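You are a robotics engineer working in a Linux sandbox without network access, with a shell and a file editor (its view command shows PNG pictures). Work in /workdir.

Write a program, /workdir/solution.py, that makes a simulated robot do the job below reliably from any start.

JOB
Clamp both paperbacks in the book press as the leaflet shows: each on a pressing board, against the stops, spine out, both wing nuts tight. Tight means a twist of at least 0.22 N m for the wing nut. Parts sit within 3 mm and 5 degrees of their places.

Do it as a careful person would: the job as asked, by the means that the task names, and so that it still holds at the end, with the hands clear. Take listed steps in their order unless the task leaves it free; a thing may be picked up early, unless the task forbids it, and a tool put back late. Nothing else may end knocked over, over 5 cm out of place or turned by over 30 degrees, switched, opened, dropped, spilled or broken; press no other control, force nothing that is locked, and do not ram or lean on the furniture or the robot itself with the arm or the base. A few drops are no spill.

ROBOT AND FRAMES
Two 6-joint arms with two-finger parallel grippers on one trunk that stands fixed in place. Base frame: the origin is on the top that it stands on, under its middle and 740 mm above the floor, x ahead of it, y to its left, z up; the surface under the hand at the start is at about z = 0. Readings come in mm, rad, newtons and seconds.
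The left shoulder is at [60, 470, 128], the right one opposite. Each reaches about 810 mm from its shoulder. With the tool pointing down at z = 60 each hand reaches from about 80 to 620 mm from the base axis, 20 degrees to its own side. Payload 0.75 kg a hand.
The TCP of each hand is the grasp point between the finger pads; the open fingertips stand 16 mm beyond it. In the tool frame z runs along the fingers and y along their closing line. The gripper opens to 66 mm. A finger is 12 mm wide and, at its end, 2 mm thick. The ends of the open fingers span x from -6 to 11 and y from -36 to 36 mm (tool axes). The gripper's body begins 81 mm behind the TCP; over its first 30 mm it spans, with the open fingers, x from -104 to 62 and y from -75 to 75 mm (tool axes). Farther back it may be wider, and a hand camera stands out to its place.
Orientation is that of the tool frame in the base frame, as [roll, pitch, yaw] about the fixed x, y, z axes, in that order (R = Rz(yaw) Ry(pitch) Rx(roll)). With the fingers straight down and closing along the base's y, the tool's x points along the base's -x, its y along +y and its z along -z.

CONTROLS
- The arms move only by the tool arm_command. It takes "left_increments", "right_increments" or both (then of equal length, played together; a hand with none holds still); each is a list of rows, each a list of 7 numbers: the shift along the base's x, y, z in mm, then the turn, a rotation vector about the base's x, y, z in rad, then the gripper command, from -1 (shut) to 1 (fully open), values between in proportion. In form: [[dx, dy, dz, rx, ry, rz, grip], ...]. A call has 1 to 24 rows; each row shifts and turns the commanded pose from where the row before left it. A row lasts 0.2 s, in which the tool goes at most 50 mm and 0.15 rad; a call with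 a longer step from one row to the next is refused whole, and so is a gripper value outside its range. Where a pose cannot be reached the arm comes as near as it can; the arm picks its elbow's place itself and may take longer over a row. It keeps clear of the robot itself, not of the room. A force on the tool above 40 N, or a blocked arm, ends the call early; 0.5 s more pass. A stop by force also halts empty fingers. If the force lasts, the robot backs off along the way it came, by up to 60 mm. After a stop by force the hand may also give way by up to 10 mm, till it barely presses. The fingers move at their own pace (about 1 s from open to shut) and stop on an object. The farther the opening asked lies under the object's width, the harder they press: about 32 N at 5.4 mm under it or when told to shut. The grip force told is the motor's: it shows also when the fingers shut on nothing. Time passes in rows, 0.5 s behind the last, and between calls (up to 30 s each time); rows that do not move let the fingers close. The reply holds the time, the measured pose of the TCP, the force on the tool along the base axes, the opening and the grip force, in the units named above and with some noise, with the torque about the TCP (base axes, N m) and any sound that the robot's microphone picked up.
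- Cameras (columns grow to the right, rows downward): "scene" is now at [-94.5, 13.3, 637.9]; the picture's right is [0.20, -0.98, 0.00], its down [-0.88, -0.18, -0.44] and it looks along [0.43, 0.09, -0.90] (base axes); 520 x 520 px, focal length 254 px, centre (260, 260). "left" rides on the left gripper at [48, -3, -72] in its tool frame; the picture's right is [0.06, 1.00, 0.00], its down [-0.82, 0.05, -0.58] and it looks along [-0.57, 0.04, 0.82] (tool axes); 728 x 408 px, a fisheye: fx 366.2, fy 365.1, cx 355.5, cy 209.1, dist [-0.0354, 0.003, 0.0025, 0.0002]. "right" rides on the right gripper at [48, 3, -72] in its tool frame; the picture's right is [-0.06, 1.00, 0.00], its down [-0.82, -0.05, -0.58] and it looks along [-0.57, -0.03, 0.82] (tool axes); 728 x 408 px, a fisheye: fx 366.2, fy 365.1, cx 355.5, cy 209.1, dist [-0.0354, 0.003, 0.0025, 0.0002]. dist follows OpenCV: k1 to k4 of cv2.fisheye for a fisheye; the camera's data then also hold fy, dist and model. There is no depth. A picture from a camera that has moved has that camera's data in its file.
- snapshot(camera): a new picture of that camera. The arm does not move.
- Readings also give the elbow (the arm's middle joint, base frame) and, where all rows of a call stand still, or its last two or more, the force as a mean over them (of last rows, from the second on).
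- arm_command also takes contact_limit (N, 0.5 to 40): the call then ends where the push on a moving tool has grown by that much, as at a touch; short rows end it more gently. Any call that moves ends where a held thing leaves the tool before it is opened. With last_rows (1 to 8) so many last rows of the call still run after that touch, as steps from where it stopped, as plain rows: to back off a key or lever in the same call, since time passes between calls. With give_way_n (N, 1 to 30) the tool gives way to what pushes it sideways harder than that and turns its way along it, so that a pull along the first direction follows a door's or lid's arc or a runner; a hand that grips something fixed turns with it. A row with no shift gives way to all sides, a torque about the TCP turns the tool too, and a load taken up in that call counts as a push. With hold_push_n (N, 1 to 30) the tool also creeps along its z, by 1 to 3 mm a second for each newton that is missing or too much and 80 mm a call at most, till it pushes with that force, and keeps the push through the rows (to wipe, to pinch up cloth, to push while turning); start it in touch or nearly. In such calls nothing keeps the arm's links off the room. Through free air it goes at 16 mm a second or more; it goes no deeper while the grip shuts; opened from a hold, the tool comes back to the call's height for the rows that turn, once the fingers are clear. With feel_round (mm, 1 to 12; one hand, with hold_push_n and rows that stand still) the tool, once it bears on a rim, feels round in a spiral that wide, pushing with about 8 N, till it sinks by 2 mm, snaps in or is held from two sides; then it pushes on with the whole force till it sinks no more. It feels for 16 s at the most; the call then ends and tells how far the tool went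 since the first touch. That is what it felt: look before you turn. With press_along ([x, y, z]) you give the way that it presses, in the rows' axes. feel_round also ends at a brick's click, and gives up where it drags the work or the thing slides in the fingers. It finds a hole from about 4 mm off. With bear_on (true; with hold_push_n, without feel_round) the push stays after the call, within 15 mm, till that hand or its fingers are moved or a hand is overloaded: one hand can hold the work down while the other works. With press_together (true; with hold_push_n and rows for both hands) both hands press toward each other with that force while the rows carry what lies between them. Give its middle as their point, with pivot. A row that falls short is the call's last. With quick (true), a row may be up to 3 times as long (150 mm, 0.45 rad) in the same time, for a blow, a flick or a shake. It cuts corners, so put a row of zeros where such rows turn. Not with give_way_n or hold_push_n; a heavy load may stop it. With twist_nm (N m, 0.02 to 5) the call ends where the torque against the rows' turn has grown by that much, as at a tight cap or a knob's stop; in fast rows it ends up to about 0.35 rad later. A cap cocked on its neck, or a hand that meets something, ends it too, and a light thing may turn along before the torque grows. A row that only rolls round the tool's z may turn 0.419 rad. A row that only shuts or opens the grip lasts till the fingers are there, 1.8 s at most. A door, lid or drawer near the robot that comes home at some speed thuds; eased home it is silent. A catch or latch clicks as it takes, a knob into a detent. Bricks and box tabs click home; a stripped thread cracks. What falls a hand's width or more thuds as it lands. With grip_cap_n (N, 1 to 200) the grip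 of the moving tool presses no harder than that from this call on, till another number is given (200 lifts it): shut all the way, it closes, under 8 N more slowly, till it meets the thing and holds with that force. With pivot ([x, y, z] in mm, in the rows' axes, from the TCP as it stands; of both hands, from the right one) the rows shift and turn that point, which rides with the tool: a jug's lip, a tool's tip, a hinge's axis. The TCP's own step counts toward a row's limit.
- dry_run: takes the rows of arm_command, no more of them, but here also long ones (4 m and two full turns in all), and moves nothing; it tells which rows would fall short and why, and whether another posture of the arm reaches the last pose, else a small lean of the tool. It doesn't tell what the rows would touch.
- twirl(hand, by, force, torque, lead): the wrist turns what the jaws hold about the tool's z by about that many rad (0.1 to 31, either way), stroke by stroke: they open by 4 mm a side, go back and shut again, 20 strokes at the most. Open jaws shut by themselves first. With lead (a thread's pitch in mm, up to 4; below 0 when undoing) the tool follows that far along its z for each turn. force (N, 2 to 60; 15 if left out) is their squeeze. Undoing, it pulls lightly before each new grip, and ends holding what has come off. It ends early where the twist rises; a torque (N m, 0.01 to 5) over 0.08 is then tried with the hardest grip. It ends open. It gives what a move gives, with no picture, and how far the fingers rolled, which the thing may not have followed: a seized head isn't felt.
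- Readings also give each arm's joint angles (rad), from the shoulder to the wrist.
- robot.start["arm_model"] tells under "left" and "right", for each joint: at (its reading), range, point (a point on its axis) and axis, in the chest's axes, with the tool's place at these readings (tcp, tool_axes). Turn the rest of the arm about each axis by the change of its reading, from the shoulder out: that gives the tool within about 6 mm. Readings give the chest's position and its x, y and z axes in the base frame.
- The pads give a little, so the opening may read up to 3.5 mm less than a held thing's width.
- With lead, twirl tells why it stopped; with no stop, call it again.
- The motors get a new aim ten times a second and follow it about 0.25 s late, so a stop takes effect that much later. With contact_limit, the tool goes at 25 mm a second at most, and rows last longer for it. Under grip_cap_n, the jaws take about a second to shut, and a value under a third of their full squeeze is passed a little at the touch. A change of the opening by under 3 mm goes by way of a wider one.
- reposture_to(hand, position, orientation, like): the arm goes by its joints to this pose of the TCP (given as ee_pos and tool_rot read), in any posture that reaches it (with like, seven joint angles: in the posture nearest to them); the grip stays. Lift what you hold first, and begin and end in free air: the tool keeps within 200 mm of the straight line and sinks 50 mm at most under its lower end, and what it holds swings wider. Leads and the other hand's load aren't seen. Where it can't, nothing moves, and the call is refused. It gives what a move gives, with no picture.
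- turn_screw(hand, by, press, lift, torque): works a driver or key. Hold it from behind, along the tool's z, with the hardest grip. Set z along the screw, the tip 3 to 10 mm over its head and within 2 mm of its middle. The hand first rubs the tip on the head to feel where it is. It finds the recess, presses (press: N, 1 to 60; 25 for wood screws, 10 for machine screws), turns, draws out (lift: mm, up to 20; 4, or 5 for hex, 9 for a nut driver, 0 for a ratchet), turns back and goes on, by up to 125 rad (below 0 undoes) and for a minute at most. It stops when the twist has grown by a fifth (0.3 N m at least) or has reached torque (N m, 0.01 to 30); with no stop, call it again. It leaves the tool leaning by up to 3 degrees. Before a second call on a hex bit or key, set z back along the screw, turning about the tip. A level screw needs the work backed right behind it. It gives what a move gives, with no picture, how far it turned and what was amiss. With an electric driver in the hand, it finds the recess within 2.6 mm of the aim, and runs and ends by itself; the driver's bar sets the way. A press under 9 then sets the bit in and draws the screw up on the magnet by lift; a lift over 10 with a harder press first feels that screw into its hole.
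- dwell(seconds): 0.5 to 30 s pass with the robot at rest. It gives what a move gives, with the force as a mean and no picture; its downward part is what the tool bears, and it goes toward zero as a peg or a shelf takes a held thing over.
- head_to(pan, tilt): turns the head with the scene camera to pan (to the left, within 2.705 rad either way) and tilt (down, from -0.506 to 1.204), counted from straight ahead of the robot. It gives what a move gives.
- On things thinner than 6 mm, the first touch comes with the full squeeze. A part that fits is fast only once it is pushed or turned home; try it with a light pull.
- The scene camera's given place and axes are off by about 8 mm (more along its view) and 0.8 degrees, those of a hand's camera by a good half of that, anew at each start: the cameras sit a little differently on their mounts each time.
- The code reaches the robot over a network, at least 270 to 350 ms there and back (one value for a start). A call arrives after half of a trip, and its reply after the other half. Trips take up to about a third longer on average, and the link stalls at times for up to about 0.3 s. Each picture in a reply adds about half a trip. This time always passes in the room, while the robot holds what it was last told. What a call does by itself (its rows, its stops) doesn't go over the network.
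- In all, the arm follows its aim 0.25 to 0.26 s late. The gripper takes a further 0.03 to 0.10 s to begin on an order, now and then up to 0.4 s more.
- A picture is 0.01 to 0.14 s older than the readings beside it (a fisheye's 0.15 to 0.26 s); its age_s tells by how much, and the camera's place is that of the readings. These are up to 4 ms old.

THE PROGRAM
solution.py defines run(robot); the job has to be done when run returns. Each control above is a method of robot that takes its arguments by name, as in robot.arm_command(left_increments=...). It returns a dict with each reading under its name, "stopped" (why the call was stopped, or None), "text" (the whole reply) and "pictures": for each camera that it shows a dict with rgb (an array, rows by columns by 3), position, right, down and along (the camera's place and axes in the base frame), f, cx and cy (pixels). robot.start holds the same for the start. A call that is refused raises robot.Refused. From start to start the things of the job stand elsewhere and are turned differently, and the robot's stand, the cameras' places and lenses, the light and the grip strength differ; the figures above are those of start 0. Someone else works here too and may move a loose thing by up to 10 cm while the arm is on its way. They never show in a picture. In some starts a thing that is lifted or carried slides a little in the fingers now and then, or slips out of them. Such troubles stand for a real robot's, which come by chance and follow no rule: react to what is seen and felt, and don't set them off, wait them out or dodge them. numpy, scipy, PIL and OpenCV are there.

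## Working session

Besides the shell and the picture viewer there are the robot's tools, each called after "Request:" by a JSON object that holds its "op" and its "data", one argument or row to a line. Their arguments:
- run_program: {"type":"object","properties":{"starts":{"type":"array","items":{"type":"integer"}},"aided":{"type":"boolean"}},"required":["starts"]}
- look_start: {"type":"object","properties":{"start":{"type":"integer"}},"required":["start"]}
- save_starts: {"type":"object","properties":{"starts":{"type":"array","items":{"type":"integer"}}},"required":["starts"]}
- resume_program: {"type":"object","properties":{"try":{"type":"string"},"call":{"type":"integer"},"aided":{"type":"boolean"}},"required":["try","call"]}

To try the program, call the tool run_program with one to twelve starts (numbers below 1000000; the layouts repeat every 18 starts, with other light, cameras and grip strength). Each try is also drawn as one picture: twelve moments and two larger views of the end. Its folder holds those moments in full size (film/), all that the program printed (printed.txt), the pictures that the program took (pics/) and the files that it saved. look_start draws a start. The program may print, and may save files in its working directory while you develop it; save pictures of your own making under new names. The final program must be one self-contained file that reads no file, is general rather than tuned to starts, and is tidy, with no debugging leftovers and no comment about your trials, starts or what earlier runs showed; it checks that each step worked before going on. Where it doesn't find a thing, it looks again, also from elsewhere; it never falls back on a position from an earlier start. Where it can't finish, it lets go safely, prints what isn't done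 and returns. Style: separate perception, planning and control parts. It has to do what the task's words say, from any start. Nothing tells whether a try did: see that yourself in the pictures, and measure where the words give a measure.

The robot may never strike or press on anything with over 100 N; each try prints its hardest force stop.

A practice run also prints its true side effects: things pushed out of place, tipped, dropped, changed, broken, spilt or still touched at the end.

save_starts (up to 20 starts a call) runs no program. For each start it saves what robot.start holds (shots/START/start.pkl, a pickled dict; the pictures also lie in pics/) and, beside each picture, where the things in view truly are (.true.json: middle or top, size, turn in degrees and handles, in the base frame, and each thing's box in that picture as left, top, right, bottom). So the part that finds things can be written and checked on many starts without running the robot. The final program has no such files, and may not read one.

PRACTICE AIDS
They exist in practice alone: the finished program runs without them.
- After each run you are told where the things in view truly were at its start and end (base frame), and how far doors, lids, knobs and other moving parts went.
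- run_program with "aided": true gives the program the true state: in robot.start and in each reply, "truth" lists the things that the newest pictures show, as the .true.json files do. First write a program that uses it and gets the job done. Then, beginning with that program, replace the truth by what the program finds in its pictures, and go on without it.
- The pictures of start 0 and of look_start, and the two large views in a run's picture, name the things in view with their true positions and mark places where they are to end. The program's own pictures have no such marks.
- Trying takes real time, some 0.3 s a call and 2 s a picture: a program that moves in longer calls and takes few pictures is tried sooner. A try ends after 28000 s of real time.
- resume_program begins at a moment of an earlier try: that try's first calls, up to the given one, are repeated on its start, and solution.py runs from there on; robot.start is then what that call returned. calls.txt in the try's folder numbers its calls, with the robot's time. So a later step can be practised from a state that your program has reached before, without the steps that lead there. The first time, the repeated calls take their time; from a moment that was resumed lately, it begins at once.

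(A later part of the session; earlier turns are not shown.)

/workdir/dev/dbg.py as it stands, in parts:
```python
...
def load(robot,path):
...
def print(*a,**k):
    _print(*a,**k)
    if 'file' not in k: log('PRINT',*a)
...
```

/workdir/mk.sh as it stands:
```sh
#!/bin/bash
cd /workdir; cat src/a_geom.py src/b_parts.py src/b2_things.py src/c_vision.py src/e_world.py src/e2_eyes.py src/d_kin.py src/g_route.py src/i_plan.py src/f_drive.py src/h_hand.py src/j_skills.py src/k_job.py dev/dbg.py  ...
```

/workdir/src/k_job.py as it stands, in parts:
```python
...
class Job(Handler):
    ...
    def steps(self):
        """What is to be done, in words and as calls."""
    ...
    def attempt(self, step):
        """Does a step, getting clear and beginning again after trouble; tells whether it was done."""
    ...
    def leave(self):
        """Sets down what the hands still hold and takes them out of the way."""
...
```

```bash
cd /workdir && cat > /tmp/x.py <<'EOF'
def run(robot):
    t=robot.start['time_s']
    path,k=(('031_start81/step6',6) if t<900 else ('031_start76/step7',7) if t<1250 else ('031_start77/step7',7))
    j=load(robot,'/workdir/runs/%s.pkl'%path);_S['step']=k-1;_S['record']=True
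    for h,x in j.world.drives.items(): x.aim=x.joints+x.sag; x.opening=66.0 if x.gap>60 else x.gap
    j.screw=None
    st=j.start_nut
    class Done(BaseException): pass
    def stop(nut):
        st(nut); raise Done()
    j.start_nut=stop
    try: print(j.attempt(j.steps()[k][1]))
    except Done: print('nut started')
    except Exception: print(traceback.format_exc()[-900:])
    j.leave()
EOF
./mk.sh /tmp/x.py
```

```text
(no output)
```

Request:
{"op": "resume_program", "data": {
  "try": "031_start81",
  "call": 299
}}

```text
start 81: the program ran to its end; ended at 887 s after 41 calls; force stops 0; side effects: none; picture: runs/032_start81/film.png
truly, at the start (base frame, mm): press base middle [327.0, 36.0, 67.0], turned -121.0 degrees; pressing board middle [220.0, 325.0, 27.0], turned -85.0 degrees; green paperback middle [410.0, -185.0, 61.0], turned -90.0 degrees; pressing board middle [338.0, 336.0, 27.0], turned -85.0 degrees; pink paperback middle [410.0, -240.0, 61.0], turned -90.0 degrees; press platen middle [173.0, -245.0, 26.0], turned -101.0 degrees; wing nut middle [387.0, -373.0, 20.0], turned 136.0 degrees; wing nut middle [495.0, -334.0, 20.0], turned -56.0 degrees; press parts holder middle [356.0, -270.0, 15.0], turned -90.0 degrees; book pocket packet middle [660.0, -555.0, 85.0], turned -88.0 degrees; chalk packet middle [680.0, -435.0, 70.0], turned -93.0 degrees; book press leaflet middle [628.0, 92.0, 133.0], turned -90.0 degrees; carbon paper packet middle [660.0, -555.0, 51.0], turned -91.0 degrees; board rest middle [279.0, 330.0, 11.0], turned -85.0 degrees; eraser packet middle [680.0, -435.0, 42.0], turned -88.0 degrees; receipt slip packet middle [660.0, -555.0, 17.0], turned -86.0 degrees
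truly, at the end (base frame, mm): press base middle [327.0, 36.0, 67.0], turned -121.0 degrees; pressing board middle [327.0, 35.0, 55.0], turned 58.0 degrees; green paperback middle [322.0, 39.0, 69.0], turned 131.0 degrees; pressing board middle [327.0, 35.0, 84.0], turned -121.0 degrees; pink paperback middle [267.0, 153.0, 53.0], turned -31.0 degrees; press platen middle [328.0, 36.0, 123.0], turned -121.0 degrees; wing nut middle [388.0, -372.0, 20.0], turned 136.0 degrees; wing nut middle [280.0, -42.0, 140.0], turned 104.0 degrees; board rest middle [279.0, 330.0, 11.0], turned -85.0 degrees; press parts holder middle [356.0, -269.0, 15.0], turned -90.0 degrees
nut started
```

```bash
cd /workdir; grep -vE " see " runs/032_start81/log.txt | cut -c1-220 | head -50; ls runs/032_start81 | head -50
```

```text
[  0] left joint diff [ 2. -2.  0. -1.  0. -2.]
[  0] right joint diff [ 0.  1.  3. -2. -2.  0.]
[299] STEP 6 screw_on t 720.0 cpu 1
[299] SAVED step6 call 299
[304] EXAMINE [715.8 611.5  14.9] []
[307] EXAMINE [715.8 611.5  14.9] []
[310] SCAN [('press', [325, 33, 67], -121), ('parts', [353, -273, 15], -90), ('leafl', [642, 92, 133], -90), ('wing ', [381, -376, 22], 146)]
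[313] EXAMINE [ 380.9 -376.2   21.6] [('wing ', [496, -336, 16], 122, '-0.03 1.00'), ('wing ', [385, -375, 18], -45, '0.02 1.00')]
[313] PLAN wing nut places 0 0.3s ('right', 'grasp', [0], 'final', array([278.1, -43.7, 128.5,  -0. ,  -0.3, -76.4]))
[324] hold right at [ 490.3 -337.4   62. ]  F [ 0.8  0.4 -9.7] T [ 0.08 -0.33 -0.01] gap 41.8 32.8
[327] hold right at [281.  -45.  196.9]  F [ -7.3 -12.   -7.4] T [ 0.25 -0.2  -0.06] gap 41.8 32.9
[327]    in press wing nut [ 91.    2.7 175.5  -0.2  -0.2  44.3] 
[330] hold right at [279.  -42.1 168. ]  F [ 4.7 10.7  0.6] T [-0.1   0.02 -0.03] gap 41.8 32.8
[330]    in press wing nut [ 89.3  -0.6 146.7   0.1   0.   45.2] 
[334] hold right at [278.1 -42.8 151.5]  F [11.  20.9  5.7] T [-0.38 -0.03 -0.02] gap 41.8 33.3
[334]    in press wing nut [ 90.5  -1.1 130.2  -0.9  -0.5  45.2] 
[338] INSPECT wing nut True [ 90.8  -0.4 129.4   0.3  -1.1  45.6]
[338] PRINT nut started
[338] STEP 7 park t 875.4 cpu 86
[338] SAVED step7 call 338
calls.txt
drive.pkl
film
film.png
log.txt
matches.pkl
ov_0310_scene.jpg
ov_0316_right.jpg
ov_0318_right.jpg
ov_0320_right.jpg
ov_0324_right.jpg
ov_0327_right.jpg
ov_0330_right.jpg
ov_0334_right.jpg
ov_0338_right.jpg
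pics
printed.txt
solution.py
step6.pkl
step7.pkl
```

View /workdir/runs/032_start81/film.png

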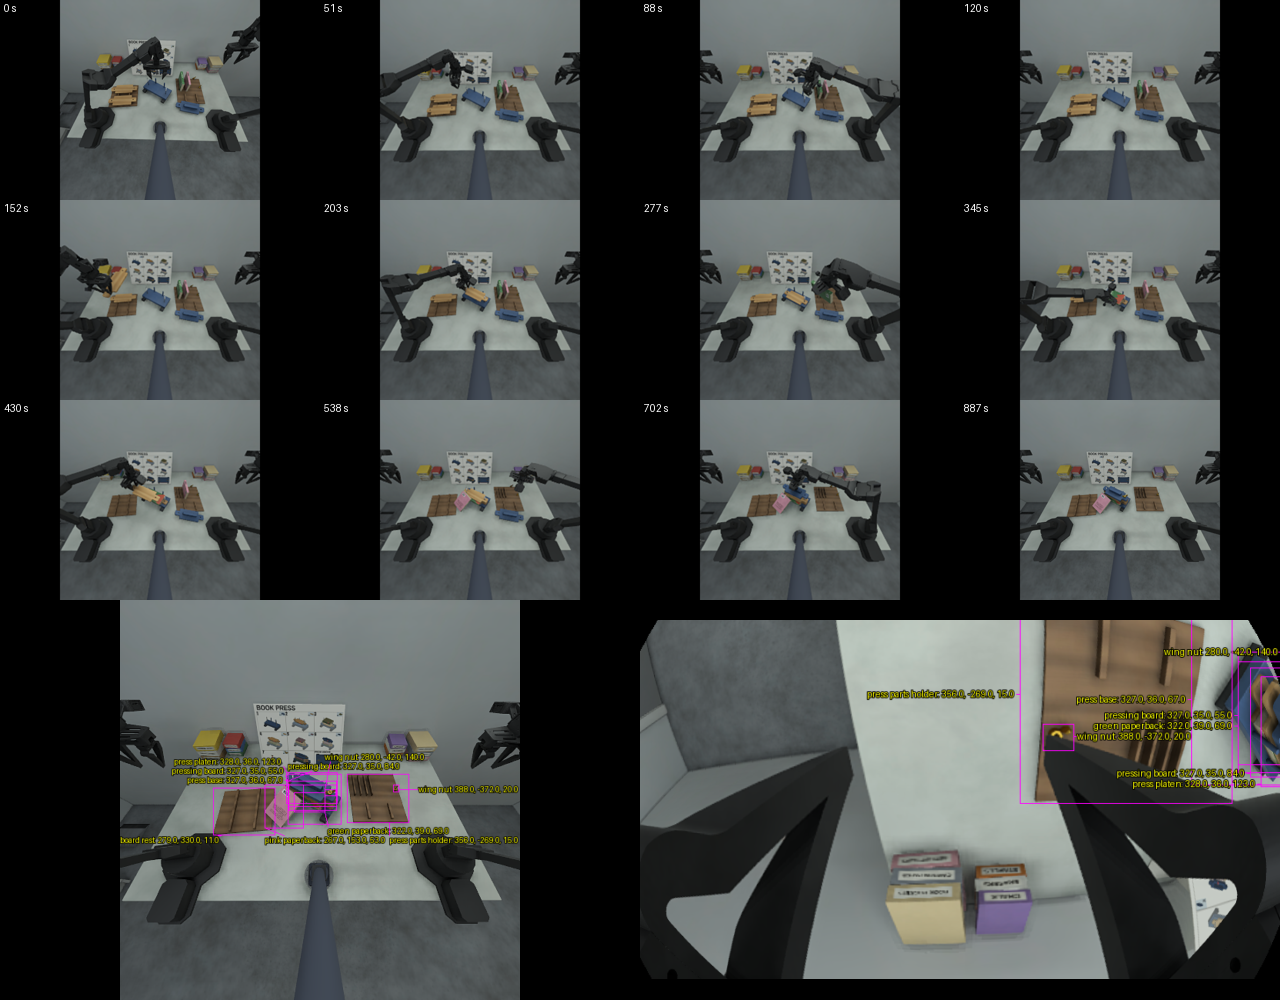

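Request:
{"op": "resume_program", "data": {
  "try": "031_start76",
  "call": 454
}}

```text
start 76: the program ran to its end; ended at 1260 s after 48 calls; force stops 0; side effects: none; picture: runs/033_start76/film.png
truly, at the start (base frame, mm): press base middle [237.0, 135.0, 67.0], turned 177.0 degrees; pressing board middle [288.0, 472.0, 27.0], turned -108.0 degrees; green paperback middle [409.0, -79.0, 61.0], turned -91.0 degrees; pressing board middle [400.0, 435.0, 27.0], turned -108.0 degrees; pink paperback middle [408.0, -134.0, 61.0], turned -91.0 degrees; press platen middle [265.0, -162.0, 43.0], turned -91.0 degrees; wing nut middle [340.0, -220.0, 20.0], turned 61.0 degrees; wing nut middle [619.0, -202.0, 12.0], turned 177.0 degrees; press parts holder middle [353.0, -163.0, 15.0], turned -91.0 degrees; book press leaflet middle [615.0, 143.0, 133.0], turned -90.0 degrees; chalk packet middle [680.0, -335.0, 70.0], turned -93.0 degrees; eraser packet middle [680.0, -335.0, 42.0], turned -88.0 degrees
truly, at the end (base frame, mm): press base middle [237.0, 135.0, 67.0], turned 177.0 degrees; pressing board middle [237.0, 135.0, 83.0], turned -4.0 degrees; green paperback middle [238.0, 140.0, 69.0], turned 90.0 degrees; pressing board middle [237.0, 134.0, 55.0], turned -3.0 degrees; pink paperback middle [237.0, 140.0, 96.0], turned 91.0 degrees; press platen middle [237.0, 135.0, 126.0], turned -3.0 degrees; wing nut middle [147.0, 140.0, 135.0], turned -9.0 degrees; wing nut middle [327.0, 129.0, 140.0], turned -93.0 degrees; board rest middle [344.0, 454.0, 11.0], turned -108.0 degrees
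nut started
```

```bash
cd /workdir; grep -vE " see " runs/033_start76/log.txt | cut -c1-220 | head -50
```

```text
[  0] left joint diff [ 1427.  -412.   -74.     2.   483. -2345.]
[  0] right joint diff [ 747. 1206. -662. -468. -789. 1108.]
[445] STEP 7 screw_on t 1126.7 cpu 2
[445] SAVED step7 call 445
[445] PLAN wing nut places 0 0.2s None
[449] SCAN [('press', [241, 134, 67], 176), ('parts', [355, -166, 15], -91), ('leafl', [626, 140, 133], -90), ('wing ', [628, -207, 8], 166)]
[449] PLAN wing nut places 3432 10.1s ('right', 'grasp', [34], 'via', array([130., -30.,   0.,   0.,   0.,   0.]))
[459] SCAN [('press', [240, 133, 67], 176), ('parts', [354, -166, 15], -91), ('leafl', [626, 140, 133], -90), ('wing ', [609, -203, 23], 178)]
[462] EXAMINE [ 608.7 -202.8   23.1] [('wing ', [150, 139, 134], 173, '0.00 1.00'), ('wing ', [620, -206, 14], 177, '-0.00 1.00')]
[462] PLAN wing nut places 0 0.3s ('right', 'grasp', [33], 'final', array([330.2, 127.8, 128. ,  -0. ,   0. , -93.6]))
[475] hold right at [ 609.4 -206.1   47.1]  F [-2.3 -1.8 -8.7] T [ 0.21 -0.27  0.27] gap 15.5 32.2
[478] hold right at [328.1 118.7 201.1]  F [-12.  -21.6  -5.1] T [-0.4   0.13  0.11] gap 15.5 33.4
[478]    in press wing nut [-88.7   0.2 182.8   0.4   0.7  89.7] 
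[481] hold right at [328.8 118.6 164. ]  F [-1.6 -1.2  2.5] T [ 0.23 -0.26 -0.15] gap 15.5 33.1
[481]    in press wing nut [-89.    0.4 145.7  -0.4  -0.4  89.6] 
[487] hold right at [329.6 119.5 146.4]  F [ 9.2 15.4  3.7] T [-0.23  0.14  0.11] gap 15.5 33.2
[487]    in press wing nut [-89.9  -1.1 128.   -0.4   0.7  89.5] 
[491] INSPECT wing nut True [-89.8  -2.9 127.5  -2.7   2.2  89.7]
[491] PRINT nut started
[491] STEP 8 park t 1248.6 cpu 45
[491] SAVED step8 call 491
```

```bash
cd /workdir && ./mk.sh && rm -rf /tmp/src_034 && cp -r src /tmp/src_034
```

```text
(no output)
```

Request:
{"op": "run_program", "data": {
  "starts": [90,91,92,93,94,95,96,97,98,99,100,101]
}}

```text
start 90: the program ran to its end; ended at 1865 s after 774 calls; force stops 0; side effects: none; picture: runs/034_start90/film.png
truly, at the start (base frame, mm): press base middle [178.0, 136.0, 67.0], turned -178.0 degrees; pressing board middle [237.0, 388.0, 27.0], turned -94.0 degrees; green paperback middle [348.0, -121.0, 61.0], turned -93.0 degrees; pressing board middle [355.0, 379.0, 27.0], turned -94.0 degrees; pink paperback middle [345.0, -176.0, 61.0], turned -93.0 degrees; press platen middle [201.0, -199.0, 43.0], turned -93.0 degrees; wing nut middle [300.0, -273.0, 20.0], turned 11.0 degrees; wing nut middle [396.0, -305.0, 20.0], turned -133.0 degrees; book press leaflet middle [556.0, -6.0, 133.0], turned -93.0 degrees; press parts holder middle [289.0, -204.0, 15.0], turned -93.0 degrees; board rest middle [296.0, 384.0, 11.0], turned -94.0 degrees; chalk packet middle [630.0, -385.0, 70.0], turned -93.0 degrees
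truly, at the end (base frame, mm): press base middle [178.0, 136.0, 67.0], turned -178.0 degrees; pressing board middle [179.0, 135.0, 54.0], turned -178.0 degrees; green paperback middle [177.0, 141.0, 69.0], turned 67.0 degrees; pressing board middle [177.0, 135.0, 83.0], turned 2.0 degrees; pink paperback middle [176.0, 141.0, 96.0], turned 59.0 degrees; press platen middle [179.0, 135.0, 126.0], turned 2.0 degrees; wing nut middle [88.0, 132.0, 133.0], turned 60.0 degrees; wing nut middle [268.0, 139.0, 133.0], turned 44.0 degrees; board rest middle [296.0, 384.0, 11.0], turned -94.0 degrees; book pocket packet middle [610.0, -505.0, 85.0], turned -88.0 degrees; drawing pin packet middle [630.0, 525.0, 70.0], turned -91.0 degrees; price tag packet middle [610.0, 645.0, 85.0], turned -86.0 degrees; press parts holder middle [289.0, -204.0, 15.0], turned -93.0 degrees; carbon paper packet middle [610.0, -505.0, 51.0], turned -91.0 degrees; paper clip packet middle [630.0, 525.0, 42.0], turned -86.0 degrees; index card packet middle [610.0, 645.0, 51.0], turned -93.0 degrees
Trouble: the left hand was stopped in row 8 (left hand): the held thing left the tool; the commanded pose is now the measured one.
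Both paperbacks are clamped.

start 91: the program ran to its end; ended at 1675 s after 710 calls; force stops 0; side effects: none; picture: runs/034_start91/film.png
truly, at the start (base frame, mm): press base middle [214.0, 77.0, 67.0], turned -13.0 degrees; pressing board middle [273.0, 468.0, 27.0], turned -107.0 degrees; green paperback middle [410.0, -85.0, 61.0], turned -90.0 degrees; pressing board middle [386.0, 434.0, 27.0], turned -107.0 degrees; pink paperback middle [410.0, -140.0, 61.0], turned -90.0 degrees; press platen middle [267.0, -170.0, 43.0], turned -90.0 degrees; wing nut middle [372.0, -249.0, 20.0], turned 60.0 degrees; wing nut middle [459.0, -239.0, 20.0], turned -152.0 degrees; press parts holder middle [355.0, -170.0, 15.0], turned -90.0 degrees; book press leaflet middle [622.0, 133.0, 133.0], turned -91.0 degrees; chalk packet middle [680.0, -335.0, 70.0], turned -93.0 degrees; eraser packet middle [680.0, -335.0, 42.0], turned -88.0 degrees; book pocket packet middle [660.0, -455.0, 85.0], turned -88.0 degrees; staple packet middle [680.0, -335.0, 14.0], turned -91.0 degrees; carbon paper packet middle [660.0, -455.0, 51.0], turned -91.0 degrees; board rest middle [329.0, 451.0, 11.0], turned -107.0 degrees
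truly, at the end (base frame, mm): press base middle [214.0, 77.0, 67.0], turned -13.0 degrees; pressing board middle [213.0, 77.0, 83.0], turned 167.0 degrees; green paperback middle [212.0, 71.0, 69.0], turned 154.0 degrees; pressing board middle [214.0, 77.0, 54.0], turned 167.0 degrees; pink paperback middle [215.0, 71.0, 96.0], turned 165.0 degrees; press platen middle [215.0, 76.0, 126.0], turned 167.0 degrees; wing nut middle [126.0, 97.0, 133.0], turned -83.0 degrees; wing nut middle [302.0, 56.0, 133.0], turned 91.0 degrees; board rest middle [329.0, 451.0, 11.0], turned -107.0 degrees
Both paperbacks are clamped.

start 92: the program ran to its end; ended at 1642 s after 701 calls; force stops 0; side effects: none; picture: runs/034_start92/film.png
truly, at the start (base frame, mm): press base middle [314.0, 143.0, 67.0], turned 16.0 degrees; pressing board middle [314.0, 445.0, 27.0], turned -90.0 degrees; green paperback middle [408.0, -69.0, 61.0], turned -90.0 degrees; pressing board middle [432.0, 445.0, 27.0], turned -90.0 degrees; pink paperback middle [409.0, -124.0, 61.0], turned -90.0 degrees; press platen middle [176.0, -183.0, 26.0], turned 97.0 degrees; wing nut middle [393.0, -184.0, 20.0], turned 78.0 degrees; wing nut middle [488.0, -191.0, 20.0], turned -136.0 degrees; press parts holder middle [354.0, -154.0, 15.0], turned -89.0 degrees; book press leaflet middle [619.0, 101.0, 133.0], turned -91.0 degrees; board rest middle [373.0, 445.0, 11.0], turned -90.0 degrees; chalk packet middle [680.0, -335.0, 70.0], turned -93.0 degrees; eraser packet middle [680.0, -335.0, 42.0], turned -88.0 degrees
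truly, at the end (base frame, mm): press base middle [314.0, 144.0, 67.0], turned 17.0 degrees; pressing board middle [313.0, 143.0, 54.0], turned -163.0 degrees; green paperback middle [317.0, 138.0, 69.0], turned -135.0 degrees; pressing board middle [315.0, 144.0, 83.0], turned 17.0 degrees; pink paperback middle [317.0, 138.0, 96.0], turned -127.0 degrees; press platen middle [315.0, 144.0, 126.0], turned -164.0 degrees; wing nut middle [228.0, 118.0, 133.0], turned -47.0 degrees; wing nut middle [400.0, 169.0, 133.0], turned -151.0 degrees; board rest middle [373.0, 445.0, 11.0], turned -90.0 degrees
Both paperbacks are clamped.

start 93: the program ran to its end; ended at 1937 s after 823 calls; force stops 0; side effects: none; picture: runs/034_start93/film.png
truly, at the start (base frame, mm): press base middle [295.0, 63.0, 67.0], turned -177.0 degrees; pressing board middle [296.0, 401.0, 27.0], turned -102.0 degrees; green paperback middle [400.0, -92.0, 61.0], turned -93.0 degrees; pressing board middle [411.0, 378.0, 27.0], turned -102.0 degrees; pink paperback middle [398.0, -147.0, 61.0], turned -93.0 degrees; press platen middle [253.0, -170.0, 43.0], turned -93.0 degrees; wing nut middle [339.0, -272.0, 20.0], turned 91.0 degrees; wing nut middle [571.0, -229.0, 12.0], turned -12.0 degrees; press parts holder middle [341.0, -174.0, 15.0], turned -93.0 degrees; book press leaflet middle [612.0, 102.0, 133.0], turned -91.0 degrees; board rest middle [353.0, 389.0, 11.0], turned -102.0 degrees
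truly, at the end (base frame, mm): press base middle [295.0, 64.0, 67.0], turned -176.0 degrees; pressing board middle [296.0, 64.0, 54.0], turned 4.0 degrees; green paperback middle [294.0, 70.0, 69.0], turned -11.0 degrees; pressing board middle [296.0, 64.0, 83.0], turned -176.0 degrees; pink paperback middle [296.0, 70.0, 96.0], turned -2.0 degrees; press platen middle [294.0, 65.0, 126.0], turned -176.0 degrees; wing nut middle [205.0, 58.0, 133.0], turned -132.0 degrees; wing nut middle [385.0, 71.0, 133.0], turned 26.0 degrees; board rest middle [353.0, 389.0, 11.0], turned -102.0 degrees; book pocket packet middle [660.0, -455.0, 85.0], turned -88.0 degrees
Both paperbacks are clamped.

start 94: the program ran to its end; ended at 1998 s after 811 calls; force stops 0; side effects: none; picture: runs/034_start94/film.png
truly, at the start (base frame, mm): press base middle [237.0, 135.0, 67.0], turned 177.0 degrees; pressing board middle [288.0, 472.0, 27.0], turned -108.0 degrees; green paperback middle [409.0, -79.0, 61.0], turned -91.0 degrees; pressing board middle [400.0, 436.0, 27.0], turned -108.0 degrees; pink paperback middle [408.0, -134.0, 61.0], turned -91.0 degrees; press platen middle [265.0, -162.0, 43.0], turned -91.0 degrees; wing nut middle [340.0, -220.0, 20.0], turned 61.0 degrees; wing nut middle [620.0, -202.0, 12.0], turned 177.0 degrees; press parts holder middle [353.0, -163.0, 15.0], turned -91.0 degrees; book press leaflet middle [615.0, 144.0, 133.0], turned -90.0 degrees; board rest middle [344.0, 454.0, 11.0], turned -108.0 degrees
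truly, at the end (base frame, mm): press base middle [237.0, 135.0, 67.0], turned 177.0 degrees; pressing board middle [236.0, 135.0, 83.0], turned -3.0 degrees; green paperback middle [237.0, 141.0, 69.0], turned -60.0 degrees; pressing board middle [236.0, 136.0, 54.0], turned -3.0 degrees; pink paperback middle [238.0, 141.0, 96.0], turned -48.0 degrees; press platen middle [236.0, 135.0, 126.0], turned -3.0 degrees; wing nut middle [147.0, 141.0, 133.0], turned -68.0 degrees; wing nut middle [327.0, 130.0, 133.0], turned -165.0 degrees; board rest middle [344.0, 454.0, 11.0], turned -108.0 degrees
Both paperbacks are clamped.

start 95: the program ran to its end; ended at 2116 s after 636 calls; force stops 0; side effects: none; picture: runs/034_start95/film.png
truly, at the start (base frame, mm): press base middle [365.0, 19.0, 67.0], turned -169.0 degrees; pressing board middle [268.0, 424.0, 27.0], turned -116.0 degrees; green paperback middle [410.0, -135.0, 61.0], turned -90.0 degrees; pressing board middle [373.0, 372.0, 27.0], turned -116.0 degrees; pink paperback middle [410.0, -190.0, 61.0], turned -90.0 degrees; press platen middle [267.0, -220.0, 43.0], turned -90.0 degrees; wing nut middle [370.0, -323.0, 20.0], turned 33.0 degrees; wing nut middle [547.0, -304.0, 12.0], turned -75.0 degrees; press parts holder middle [355.0, -220.0, 15.0], turned -90.0 degrees; book press leaflet middle [614.0, 57.0, 133.0], turned -90.0 degrees; chalk packet middle [680.0, -385.0, 70.0], turned -93.0 degrees; eraser packet middle [680.0, -385.0, 42.0], turned -88.0 degrees; staple packet middle [680.0, -385.0, 14.0], turned -91.0 degrees; book pocket packet middle [660.0, -505.0, 85.0], turned -88.0 degrees; board rest middle [320.0, 398.0, 11.0], turned -116.0 degrees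; carbon paper packet middle [660.0, -505.0, 51.0], turned -91.0 degrees
truly, at the end (base frame, mm): press base middle [365.0, 20.0, 67.0], turned -170.0 degrees; pressing board middle [366.0, 20.0, 84.0], turned -169.0 degrees; green paperback middle [362.0, 25.0, 69.0], turned 98.0 degrees; pressing board middle [365.0, 19.0, 55.0], turned 11.0 degrees; pink paperback middle [189.0, 26.0, 35.0], turned 160.0 degrees; press platen middle [267.0, -220.0, 43.0], turned -90.0 degrees; wing nut middle [370.0, -323.0, 20.0], turned 33.0 degrees; wing nut middle [547.0, -304.0, 12.0], turned -75.0 degrees; board rest middle [320.0, 398.0, 11.0], turned -116.0 degrees; press parts holder middle [355.0, -220.0, 15.0], turned -90.0 degrees
Trouble: the left hand was stopped in row 10 (left hand): the held thing left the tool; the commanded pose is now the measured one.
Trouble: the pink paperback doesn't stay where it was.
Trouble: the pink paperback doesn't stay where it was.
Trouble: the pink paperback doesn't stay where it was.
Trouble: the pink paperback doesn't stay where it was.
Trouble: the pink paperback doesn't stay where it was.
Trouble: the pink paperback doesn't stay where it was.
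Trouble: the pink paperback doesn't stay where it was.
Not done: put in the pink paperback, put on the platen, screw on the first wing nut, screw on the second wing nut, tighten the wing nuts.

start 96: the program ran to its end; ended at 332 s after 128 calls; force stops 1, the hardest at 44 N; side effects: none; picture: runs/034_start96/film.png
truly, at the start (base frame, mm): press base middle [236.0, 24.0, 67.0], turned -110.0 degrees; pressing board middle [252.0, 336.0, 27.0], turned -91.0 degrees; green paperback middle [409.0, -184.0, 61.0], turned -90.0 degrees; pressing board middle [370.0, 334.0, 27.0], turned -91.0 degrees; pink paperback middle [408.0, -239.0, 61.0], turned -90.0 degrees; press platen middle [265.0, -269.0, 43.0], turned -90.0 degrees; wing nut middle [368.0, -329.0, 20.0], turned -90.0 degrees; wing nut middle [431.0, -313.0, 20.0], turned 0.0 degrees; book press leaflet middle [553.0, 101.0, 133.0], turned -88.0 degrees; press parts holder middle [353.0, -269.0, 15.0], turned -90.0 degrees; board rest middle [311.0, 335.0, 11.0], turned -91.0 degrees; book pocket packet middle [660.0, -555.0, 85.0], turned -88.0 degrees; chalk packet middle [680.0, -435.0, 70.0], turned -93.0 degrees
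truly, at the end (base frame, mm): press base middle [160.0, -65.0, 67.0], turned -80.0 degrees; pressing board middle [252.0, 336.0, 27.0], turned -91.0 degrees; green paperback middle [410.0, -193.0, 61.0], turned -86.0 degrees; pressing board middle [27.0, 124.0, 5.0], turned 0.0 degrees; pink paperback middle [414.0, -248.0, 61.0], turned -86.0 degrees; press platen middle [273.0, -288.0, 43.0], turned -86.0 degrees; wing nut middle [380.0, -341.0, 20.0], turned -86.0 degrees; wing nut middle [442.0, -320.0, 20.0], turned 4.0 degrees; board rest middle [311.0, 335.0, 11.0], turned -91.0 degrees; press parts holder middle [361.0, -282.0, 15.0], turned -86.0 degrees
Trouble: the left hand was stopped in row 23 (left hand): the force on the tool passed its limit at 44 N (the readings are from after the stop); the commanded pose is now the measured one.
Trouble: no hand can bring the pressing board to its place.
Trouble: no hand can bring the pressing board to its place.
Trouble: no hand can bring the pressing board to its place.
Trouble: no hand can bring the pressing board to its place.
Trouble: no hand can bring the pressing board to its place.
Trouble: no hand can bring the pressing board to its place.
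Trouble: no hand can bring the pressing board to its place.
Not done: put in the first board, put in the green paperback, put in the second board, put in the pink paperback, put on the platen, screw on the first wing nut, screw on the second wing nut, tighten the wing nuts.

start 97: the program ran to its end; ended at 1912 s after 834 calls; force stops 0; side effects: none; picture: runs/034_start97/film.png
truly, at the start (base frame, mm): press base middle [238.0, 77.0, 67.0], turned -21.0 degrees; pressing board middle [277.0, 488.0, 27.0], turned -127.0 degrees; green paperback middle [410.0, -85.0, 61.0], turned -90.0 degrees; pressing board middle [371.0, 416.0, 27.0], turned -127.0 degrees; pink paperback middle [410.0, -140.0, 61.0], turned -90.0 degrees; press platen middle [267.0, -170.0, 43.0], turned -90.0 degrees; wing nut middle [373.0, -268.0, 20.0], turned 86.0 degrees; wing nut middle [418.0, -261.0, 20.0], turned -51.0 degrees; press parts holder middle [355.0, -170.0, 15.0], turned -90.0 degrees; book press leaflet middle [601.0, 180.0, 133.0], turned -89.0 degrees; chalk packet middle [680.0, -335.0, 70.0], turned -93.0 degrees
truly, at the end (base frame, mm): press base middle [238.0, 77.0, 67.0], turned -21.0 degrees; pressing board middle [238.0, 77.0, 54.0], turned -21.0 degrees; green paperback middle [236.0, 71.0, 69.0], turned 167.0 degrees; pressing board middle [237.0, 78.0, 83.0], turned 159.0 degrees; pink paperback middle [235.0, 72.0, 96.0], turned 174.0 degrees; press platen middle [237.0, 78.0, 126.0], turned -21.0 degrees; wing nut middle [322.0, 45.0, 133.0], turned -82.0 degrees; wing nut middle [154.0, 109.0, 133.0], turned 172.0 degrees; board rest middle [324.0, 452.0, 11.0], turned -127.0 degrees
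Both paperbacks are clamped.

start 98: the program ran to its end; ended at 1867 s after 807 calls; force stops 0; side effects: none; picture: runs/034_start98/film.png
truly, at the start (base frame, mm): press base middle [352.0, 106.0, 67.0], turned 136.0 degrees; pressing board middle [260.0, 453.0, 27.0], turned -101.0 degrees; green paperback middle [410.0, -85.0, 61.0], turned -90.0 degrees; pressing board middle [376.0, 429.0, 27.0], turned -101.0 degrees; pink paperback middle [410.0, -140.0, 61.0], turned -90.0 degrees; press platen middle [267.0, -170.0, 43.0], turned -90.0 degrees; wing nut middle [356.0, -257.0, 20.0], turned 19.0 degrees; wing nut middle [474.0, -252.0, 20.0], turned -36.0 degrees; press parts holder middle [355.0, -170.0, 15.0], turned -90.0 degrees; book press leaflet middle [627.0, 114.0, 133.0], turned -91.0 degrees; board rest middle [318.0, 441.0, 11.0], turned -101.0 degrees
truly, at the end (base frame, mm): press base middle [350.0, 107.0, 67.0], turned 135.0 degrees; pressing board middle [350.0, 107.0, 54.0], turned -45.0 degrees; green paperback middle [355.0, 110.0, 69.0], turned 128.0 degrees; pressing board middle [350.0, 107.0, 83.0], turned -45.0 degrees; pink paperback middle [354.0, 111.0, 96.0], turned 132.0 degrees; press platen middle [351.0, 106.0, 126.0], turned 135.0 degrees; wing nut middle [414.0, 43.0, 133.0], turned -17.0 degrees; wing nut middle [286.0, 170.0, 132.0], turned 169.0 degrees; board rest middle [318.0, 441.0, 11.0], turned -101.0 degrees
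Both paperbacks are clamped.

start 99: the program ran to its end; ended at 1818 s after 782 calls; force stops 0; side effects: none; picture: runs/034_start99/film.png
truly, at the start (base frame, mm): press base middle [327.0, 36.0, 67.0], turned -121.0 degrees; pressing board middle [220.0, 325.0, 27.0], turned -85.0 degrees; green paperback middle [410.0, -185.0, 61.0], turned -90.0 degrees; pressing board middle [338.0, 336.0, 27.0], turned -85.0 degrees; pink paperback middle [410.0, -240.0, 61.0], turned -90.0 degrees; press platen middle [173.0, -245.0, 26.0], turned -101.0 degrees; wing nut middle [387.0, -373.0, 20.0], turned 136.0 degrees; wing nut middle [495.0, -334.0, 20.0], turned -56.0 degrees; press parts holder middle [356.0, -270.0, 15.0], turned -90.0 degrees; board rest middle [279.0, 330.0, 11.0], turned -85.0 degrees
truly, at the end (base frame, mm): press base middle [327.0, 36.0, 67.0], turned -121.0 degrees; pressing board middle [327.0, 37.0, 83.0], turned 59.0 degrees; green paperback middle [322.0, 38.0, 69.0], turned -44.0 degrees; pressing board middle [326.0, 36.0, 54.0], turned -121.0 degrees; pink paperback middle [322.0, 39.0, 96.0], turned -47.0 degrees; press platen middle [328.0, 36.0, 126.0], turned -121.0 degrees; wing nut middle [373.0, 113.0, 133.0], turned -124.0 degrees; wing nut middle [280.0, -41.0, 133.0], turned 176.0 degrees; board rest middle [279.0, 330.0, 11.0], turned -85.0 degrees; press parts holder middle [356.0, -270.0, 15.0], turned -90.0 degrees
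Both paperbacks are clamped.

start 100: the program ran to its end; ended at 1944 s after 838 calls; force stops 0; side effects: none; picture: runs/034_start100/film.png
truly, at the start (base frame, mm): press base middle [249.0, 82.0, 67.0], turned 0.0 degrees; pressing board middle [240.0, 328.0, 27.0], turned -98.0 degrees; green paperback middle [410.0, -85.0, 61.0], turned -90.0 degrees; pressing board middle [356.0, 312.0, 27.0], turned -98.0 degrees; pink paperback middle [410.0, -140.0, 61.0], turned -90.0 degrees; press platen middle [267.0, -170.0, 43.0], turned -90.0 degrees; wing nut middle [344.0, -260.0, 20.0], turned -113.0 degrees; wing nut middle [484.0, -271.0, 20.0], turned 144.0 degrees; press parts holder middle [355.0, -170.0, 15.0], turned -90.0 degrees; book press leaflet middle [580.0, 232.0, 133.0], turned -83.0 degrees; board rest middle [298.0, 320.0, 11.0], turned -98.0 degrees
truly, at the end (base frame, mm): press base middle [247.0, 85.0, 67.0], turned -1.0 degrees; pressing board middle [248.0, 84.0, 54.0], turned 179.0 degrees; green paperback middle [247.0, 78.0, 69.0], turned 154.0 degrees; pressing board middle [247.0, 84.0, 83.0], turned -1.0 degrees; pink paperback middle [251.0, 78.0, 96.0], turned 173.0 degrees; press platen middle [246.0, 85.0, 126.0], turned -1.0 degrees; wing nut middle [157.0, 87.0, 133.0], turned 101.0 degrees; wing nut middle [337.0, 83.0, 133.0], turned 47.0 degrees; board rest middle [298.0, 320.0, 11.0], turned -98.0 degrees
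Both paperbacks are clamped.

start 101: the program ran to its end; ended at 2086 s after 856 calls; force stops 0; side effects: none; picture: runs/034_start101/film.png
truly, at the start (base frame, mm): press base middle [319.0, 94.0, 67.0], turned 175.0 degrees; pressing board middle [290.0, 391.0, 27.0], turned -68.0 degrees; green paperback middle [406.0, -69.0, 61.0], turned -90.0 degrees; pressing board middle [399.0, 436.0, 27.0], turned -68.0 degrees; pink paperback middle [406.0, -124.0, 61.0], turned -90.0 degrees; press platen middle [407.0, -304.0, 26.0], turned -180.0 degrees; wing nut middle [342.0, -204.0, 20.0], turned 10.0 degrees; wing nut middle [521.0, -218.0, 7.0], turned -104.0 degrees; press parts holder middle [351.0, -154.0, 15.0], turned -90.0 degrees; book press leaflet middle [616.0, 159.0, 133.0], turned -92.0 degrees; chalk packet middle [680.0, -335.0, 70.0], turned -93.0 degrees; board rest middle [344.0, 414.0, 11.0], turned -68.0 degrees; eraser packet middle [680.0, -335.0, 42.0], turned -88.0 degrees; staple packet middle [680.0, -335.0, 14.0], turned -91.0 degrees; book pocket packet middle [660.0, -455.0, 85.0], turned -88.0 degrees; carbon paper packet middle [660.0, -455.0, 51.0], turned -91.0 degrees
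truly, at the end (base frame, mm): press base middle [319.0, 94.0, 67.0], turned 175.0 degrees; pressing board middle [319.0, 93.0, 83.0], turned 175.0 degrees; green paperback middle [321.0, 100.0, 69.0], turned 178.0 degrees; pressing board middle [318.0, 95.0, 54.0], turned -5.0 degrees; pink paperback middle [319.0, 102.0, 96.0], turned -161.0 degrees; press platen middle [318.0, 94.0, 126.0], turned -5.0 degrees; wing nut middle [408.0, 86.0, 133.0], turned -139.0 degrees; wing nut middle [229.0, 103.0, 133.0], turned -120.0 degrees; board rest middle [344.0, 414.0, 11.0], turned -68.0 degrees
Trouble: the left hand was stopped in row 8 (left hand): the held thing left the tool; the commanded pose is now the measured one.
Trouble: the left hand was stopped in row 17 (left hand): the held thing left the tool; the commanded pose is now the measured one.
Both paperbacks are clamped.
```

```bash
cd /workdir; cut -c1-230 runs/034_start96/log.txt | sed -n '1,200p' | grep -vE "see (left|right) press OK" | head -70
```

```text
[  0] STEP 0 calibrate t 0.0 cpu 1
[  8]  see scene parts holder OK (367 0.83 0.74) chi 1 d [ 3.2  6.9  1.9 -0.1 -0.5  0.5] at [ 354.8 -272.1   15. ] yaw -90.6 up [ 0.   0.  57.3] 
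[  8] SCAN [('press', [243, 21, 62], -110), ('press', [383, 335, 16], -91), ('press', [262, 338, 19], -91), ('green', [396, -182, 68], 179), ('pink ', [411, -243, 60], 179), ('plate', [271, -275, 37], -91), ('wing ', [371, -334, 1
[ 30] left off [ 1.7 -0.4  0.  -5.1  1.4  1.9] sd [0.2 0.4 0.5 0.2 0.3 0.4] mount [ 2.6  3.3 -7.5 -0.2 -0.1 -0.2] slack [ 0. -0. -0.  0.  0. -0.]
[ 30] right off [ 0.9 -0.3  1.  -2.3  0.6  1.2] sd [0.2 0.3 0.5 0.2 0.3 0.3] mount [ 3.7  6.7 -0.8  0.4  0.1  0. ] slack [ 0.6 -0.5  0.2  0.2  0.  -0.1]
[ 30] scene [ 0.4  1.6  0.1  0.  -0.2  0.3]
[ 30] STEP 1 fit_plate t 104.9 cpu 30
[ 30] SAVED step1 call 30
[ 30] PLAN pressing board places 0 0.1s ('left', 'grasp', [0], 'final', array([ 231.8,   19.4,   56.1,    0. ,    0. , -109.9]))
[ 34]  see left pressing board OK (197 0.95 0.66) chi 7 d [  4.5 -16.5  14.1  -0.4  -0.6  -0.2] at [367.  330.6  29.4] yaw -90.9 up [-0.3 -0.6 57.3] 
[ 36]  see left pressing board OK (180 0.99 0.65) chi 1 d [-0.  -0.4 -0.6  0.1 -0.   0. ] at [366.8 330.6  29.1] yaw -90.9 up [-0.3 -0.6 57.3] 
[ 38]  see left pressing board OK (158 0.98 0.56) chi 1 d [ 0.4 -0.   0.4  0.  -0.1 -0. ] at [366.9 330.4  29.3] yaw -90.9 up [-0.3 -0.5 57.3] 
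[ 42]  see left pressing board OK (59 0.39 0.11) (131 0.97 0.66) chi 149 d [ -1.   -0.6 -17.2   0.1  10.   -0.3] at [363.2 332.7  46.8] yaw -91.2 up [  0.1 -10.5  56.3] held [ -1.    0.2 -16.3   0.2  10.1   0.1]
[ 42] hold left at [365.1 420.9  69.8]  F [ -0.6   0.4 -11.9] T [-0.02 -0.4  -0.09] gap 39.6 29.7
[ 43]  see scene press OK (497 0.95 0.80) chi 2 d [-0.9  2.3 -0.5 -0.   0.3 -0.1] at [233.   20.1  66.5] yaw -110.0 up [-0.  -0.1 57.3] 
[ 45]  see left pressing board OK (132 0.16 0.02) (114 0.63 0.31) chi 71082 d [-24.8  -0.4 -44.5   1.1  32.5  -0.6] at [189.5  80.3 122.9] yaw -107.4 up [-13.  -29.5  47.4] held [-35.2  -0.  -55.2   1.2  42.5  -0.5]
[ 45] hold left at [208.7 142.5 176.4]  F [ 8.5 16.1 -1.1] T [-0.14 -0.59 -0.05] gap 39.8 29.7
[ 45]    in press pressing board [-142.6   59.   118.8   11.5   32.5  -28.3] holes [169.1  68.4]
[ 46] STOPPED arm_command stopped in row 23 (left hand): the force on the tool passed its limit at 44 N (the readings are from after the stop); the commanded pose is now the measured one
[ 46] PRINT Trouble: the left hand was stopped in row 23 (left hand): the force on the tool passed its limit at 44 N (the readings are from after the stop); the commanded pose is now the measured one.
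[ 46] CLEAR left at [203.2  11.9 258.2]  F [-2.   8.5 -7.5] T [-0.37 -0.06  0.01] gap 40.0 30.4
[ 49]  see left pressing board FAIL (119 0.32 0.08) (115 0.35 0.11) chi 35 d [ 1.  -2.4 11.  -1.2 -5.9 -0.8] at [214.1 -76.9 293.8] yaw -79.4 up [ 2.3  8.4 56.6] held [-35.2  -0.  -55.2   1.2  42.5  -0.5]
[ 49]  see left press FAIL (45 0.00 0.00) chi 0 d [0. 0. 0. 0. 0. 0.] at [158.8 -68.3  66.8] yaw -79.4 up [-0.2 -0.  57.3] 
[ 49] hold left at [199.4   5.9 290.1]  F [ -2.4   4.7 -10.5] T [-0.34 -0.11  0.07] gap 39.4 29.9
[ 49]    in press pressing board [ 19.4  53.4 288.9  -4.   -7.8  -0.2] holes [276.7 301.1]
[ 49] CLEAR right at [ 265.1 -496.4  305. ]  F [-2.1  1.2 -3. ] T [-0.08 -0.24  0.  ] gap 65.5 0.0
[ 55]  see scene press OK (498 0.98 0.79) chi 2 d [-0.1 -2.8  1.4 -0.3  0.2 -0.3] at [157.  -68.6  66.7] yaw -79.6 up [-0.1 -0.  57.3] 
[ 55]  see scene pressing board OK (253 0.86 0.80) chi 0 d [ 0.1 -0.2  0.2  0.  -0.  -0. ] at [251.5 338.1  22. ] yaw -90.7 up [-1.8 -0.8 57.3] 
[ 55]  see scene green paperback OK (147 0.48 0.15) (161 0.94 0.44) chi 376 d [-10.7   0.2  12.4   3.2  -4.6   3.5] at [ 399.4 -194.3   67.6] yaw -176.3 up [  3.7 -57.2  -0.3] 
[ 55]  see scene pink paperback OK (131 0.63 0.51) (141 0.98 0.62) chi 209 d [-8.5  2.7 10.3  0.4 -4.7  0.6] at [ 413.1 -253.2   59.2] yaw -175.6 up [  4.4 -57.1   0.8] 
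[ 55]  see scene platen OK (311 0.32 0.24) (307 0.94 0.87) chi 476 d [18.4  7.8  0.6  0.1  0.3  4.5] at [ 272.1 -293.8   38.9] yaw -86.5 up [-1.6  0.6 57.3] 
[ 55]  see scene wing nut OK (127 0.58 -0.13) (114 0.95 0.50) chi 69 d [-14.2 -16.1  -7.6   1.5  -2.1   3.7] at [ 378.9 -346.9   12. ] yaw 93.0 up [-0.1 -1.7 57.3] 
[ 55]  see scene wing nut FAIL (124 0.80 -0.02) (135 0.75 0.22) chi 9 d [-17.    6.1 -15.7  -1.1   0.1   1.3] at [ 427.3 -314.7   19.7] yaw 173.5 up [ 0.6  0.9 57.3] 
[ 55] SCAN [('press', [157, -69, 67], -80), ('press', [251, 338, 22], -91), ('green', [399, -194, 68], -176), ('pink ', [413, -253, 59], -176), ('plate', [272, -294, 39], -87), ('wing ', [379, -347, 12], 93), ('wing ', [427, -315,
[ 55] PLAN pressing board places 0 0.0s None
[ 57]  see scene press OK (498 0.98 0.79) chi 0 d [-0.  -0.2  0.5 -0.1  0.1  0. ] at [157.  -68.5  66.8] yaw -79.6 up [-0.1 -0.1 57.3] 
[ 57]  see scene pressing board OK (253 0.87 0.80) chi 0 d [ 0.  -0.1  0.1  0.  -0.  -0. ] at [251.5 338.1  21.9] yaw -90.7 up [-1.9 -0.8 57.3] 
[ 57]  see scene green paperback OK (162 0.95 0.44) chi 0 d [-1.4  1.3  0.6  0.1 -0.1  0.4] at [ 400.4 -194.6   66.7] yaw -176.2 up [  3.8 -57.2  -0.2] 
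[ 57]  see scene pink paperback OK (141 0.97 0.61) chi 0 d [-0.9  0.9  0.6  0.1 -0.1  0.2] at [ 413.8 -253.5   58.6] yaw -175.5 up [  4.5 -57.1   0.9] 
[ 57]  see scene platen OK (307 0.94 0.87) chi 0 d [-0.3 -0.4  0.7 -0.   0.1  0.1] at [ 271.9 -293.5   39.3] yaw -86.5 up [-1.7  0.6 57.3] 
[ 57]  see scene wing nut OK (113 0.95 0.52) chi 0 d [-3.2 -3.7 -5.5  1.1 -0.8 -0.2] at [ 382.  -349.     7.9] yaw 92.9 up [ 0.6 -2.2 57.3] 
[ 57]  see scene wing nut FAIL (100 0.87 -0.03) (137 0.81 0.28) chi 4 d [-6.2  1.8 -4.3 -0.6  0.3  0.7] at [ 427.4 -314.7   19.7] yaw 173.5 up [ 0.6  0.9 57.3] 
[ 57] SCAN [('press', [157, -68, 67], -80), ('press', [251, 338, 22], -91), ('green', [400, -195, 67], -176), ('pink ', [414, -253, 59], -176), ('plate', [272, -294, 39], -86), ('wing ', [382, -349, 8], 93), ('wing ', [427, -315, 
[ 57] PLAN pressing board places 340 0.0s None
[ 57] PRINT Trouble: no hand can bring the pressing board to its place.
[ 57] CLEAR left at [270.3 496.7 294.3]  F [ 1.  -0.4  1. ] T [-0.07 -0.27 -0.09] gap 39.4 30.5
[ 60]  see left pressing board FAIL (123 0.41 0.01) (121 0.39 0.00) chi 42 d [-1.3  2.1 12.6 -1.3 -9.4  1.4] at [325.2 496.4 251.9] yaw -0.7 up [39.5 -1.4 41.5] held [-35.2  -0.1 -55.2   1.2  42.5  -0.5]
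[ 60]  see left press FAIL (20 0.90 0.00) chi 0 d [ 0.6 -0.8  1.5 -0.1 -0.1 -0.1] at [157.  -68.5  66.8] yaw -79.6 up [-0.1 -0.1 57.3] 
[ 60] hold left at [269.9 497.3 315.4]  F [ -8.6  -0.1 -13.2] T [ 0.02 -0.47 -0.07] gap 39.4 29.4
[ 60] CLEAR right at [ 265.  -496.8  305.3]  F [-0.2  0.2  0.5] T [-0.03 -0.04 -0.03] gap 65.5 0.1
[ 63]  see scene press OK (498 0.98 0.78) chi 0 d [-0.  -0.1  0.3 -0.   0.1  0. ] at [156.9 -68.4  66.9] yaw -79.6 up [-0.1 -0.1 57.3] 
[ 63]  see scene pressing board OK (253 0.86 0.80) chi 0 d [ 0. -0.  0.  0.  0.  0.] at [251.5 338.1  21.7] yaw -90.7 up [-1.9 -0.8 57.3] 
[ 63]  see scene green paperback OK (162 0.96 0.45) chi 0 d [-0.9  0.8  0.4  0.  -0.1  0.2] at [ 401.  -194.7   66.1] yaw -176.2 up [  3.8 -57.2  -0.2] 
[ 63]  see scene pink paperback OK (129 0.98 0.67) chi 0 d [-0.1  0.2 -0.  -0.1 -0.   0. ] at [ 414.  -253.5   58.4] yaw -175.5 up [  4.5 -57.1   0.8] 
[ 63]  see scene platen OK (307 0.93 0.87) chi 0 d [-0.1 -0.2  0.3 -0.   0.1  0. ] at [ 271.8 -293.4   39.4] yaw -86.5 up [-1.7  0.6 57.3] 
[ 63]  see scene wing nut OK (98 0.93 0.53) chi 0 d [-1.8 -2.2 -3.1  0.7 -0.5 -0.1] at [ 383.2 -349.8    6.2] yaw 92.8 up [ 1.  -2.5 57.2] 
[ 63]  see scene wing nut FAIL (122 0.85 -0.05) (101 0.90 -0.11) chi 6 d [-13.1   4.6 -11.7  -0.8   0.9   1.2] at [ 427.4 -314.6   19.7] yaw 173.5 up [ 0.6  0.9 57.3] 
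[ 63] SCAN [('press', [157, -68, 67], -80), ('press', [251, 338, 22], -91), ('green', [401, -195, 66], -176), ('pink ', [414, -253, 58], -176), ('plate', [272, -293, 39], -86), ('wing ', [383, -350, 6], 93), ('wing ', [427, -315, 
[ 63] PLAN pressing board places 0 0.0s None
[ 65]  see scene press OK (498 0.98 0.79) chi 0 d [ 0.  -0.1  0.2 -0.   0.1  0. ] at [156.9 -68.4  66.9] yaw -79.6 up [-0.1 -0.1 57.3] 
[ 65]  see scene pressing board OK (253 0.86 0.81) chi 0 d [ 0.  -0.1  0.1  0.  -0.  -0. ] at [251.5 338.1  21.7] yaw -90.7 up [-1.9 -0.8 57.3] 
[ 65]  see scene green paperback OK (162 0.97 0.44) chi 0 d [-0.5  0.5  0.2  0.  -0.   0.1] at [ 401.4 -194.8   65.7] yaw -176.1 up [  3.8 -57.2  -0.1] 
[ 65]  see scene pink paperback OK (125 0.98 0.70) chi 0 d [-0.   0.3 -0.  -0.1  0.  -0. ] at [ 414.2 -253.5   58.1] yaw -175.5 up [  4.5 -57.1   0.8] 
[ 65]  see scene platen OK (307 0.92 0.87) chi 0 d [-0.  -0.1  0.2 -0.   0.1  0. ] at [ 271.8 -293.4   39.5] yaw -86.4 up [-1.7  0.5 57.3] 
[ 65]  see scene wing nut OK (68 0.90 0.48) chi 0 d [-1.3 -1.7 -2.1 -0.4 -0.2 -0.1] at [ 384.1 -350.3    5.1] yaw 92.7 up [ 0.8 -2.6 57.2] 
[ 65]  see scene wing nut FAIL (122 0.81 -0.02) (138 0.74 0.43) chi 9 d [-16.8   5.9 -15.3  -0.7   0.1   1. ] at [ 427.4 -314.6   19.7] yaw 173.4 up [ 0.6  0.9 57.3] 
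[ 65] SCAN [('press', [157, -68, 67], -80), ('press', [251, 338, 22], -91), ('green', [401, -195, 66], -176), ('pink ', [414, -253, 58], -176), ('plate', [272, -293, 40], -86), ('wing ', [384, -350, 5], 93), ('wing ', [427, -315, 
[ 65] PLAN pressing board places 348 0.0s None
[ 65] PRINT Trouble: no hand can bring the pressing board to its place.
[ 65] CLEAR left at [270.6 497.2 317.2]  F [-4.9  0.7 -5.7] T [ 0.01 -0.36 -0.05] gap 39.4 30.0
```

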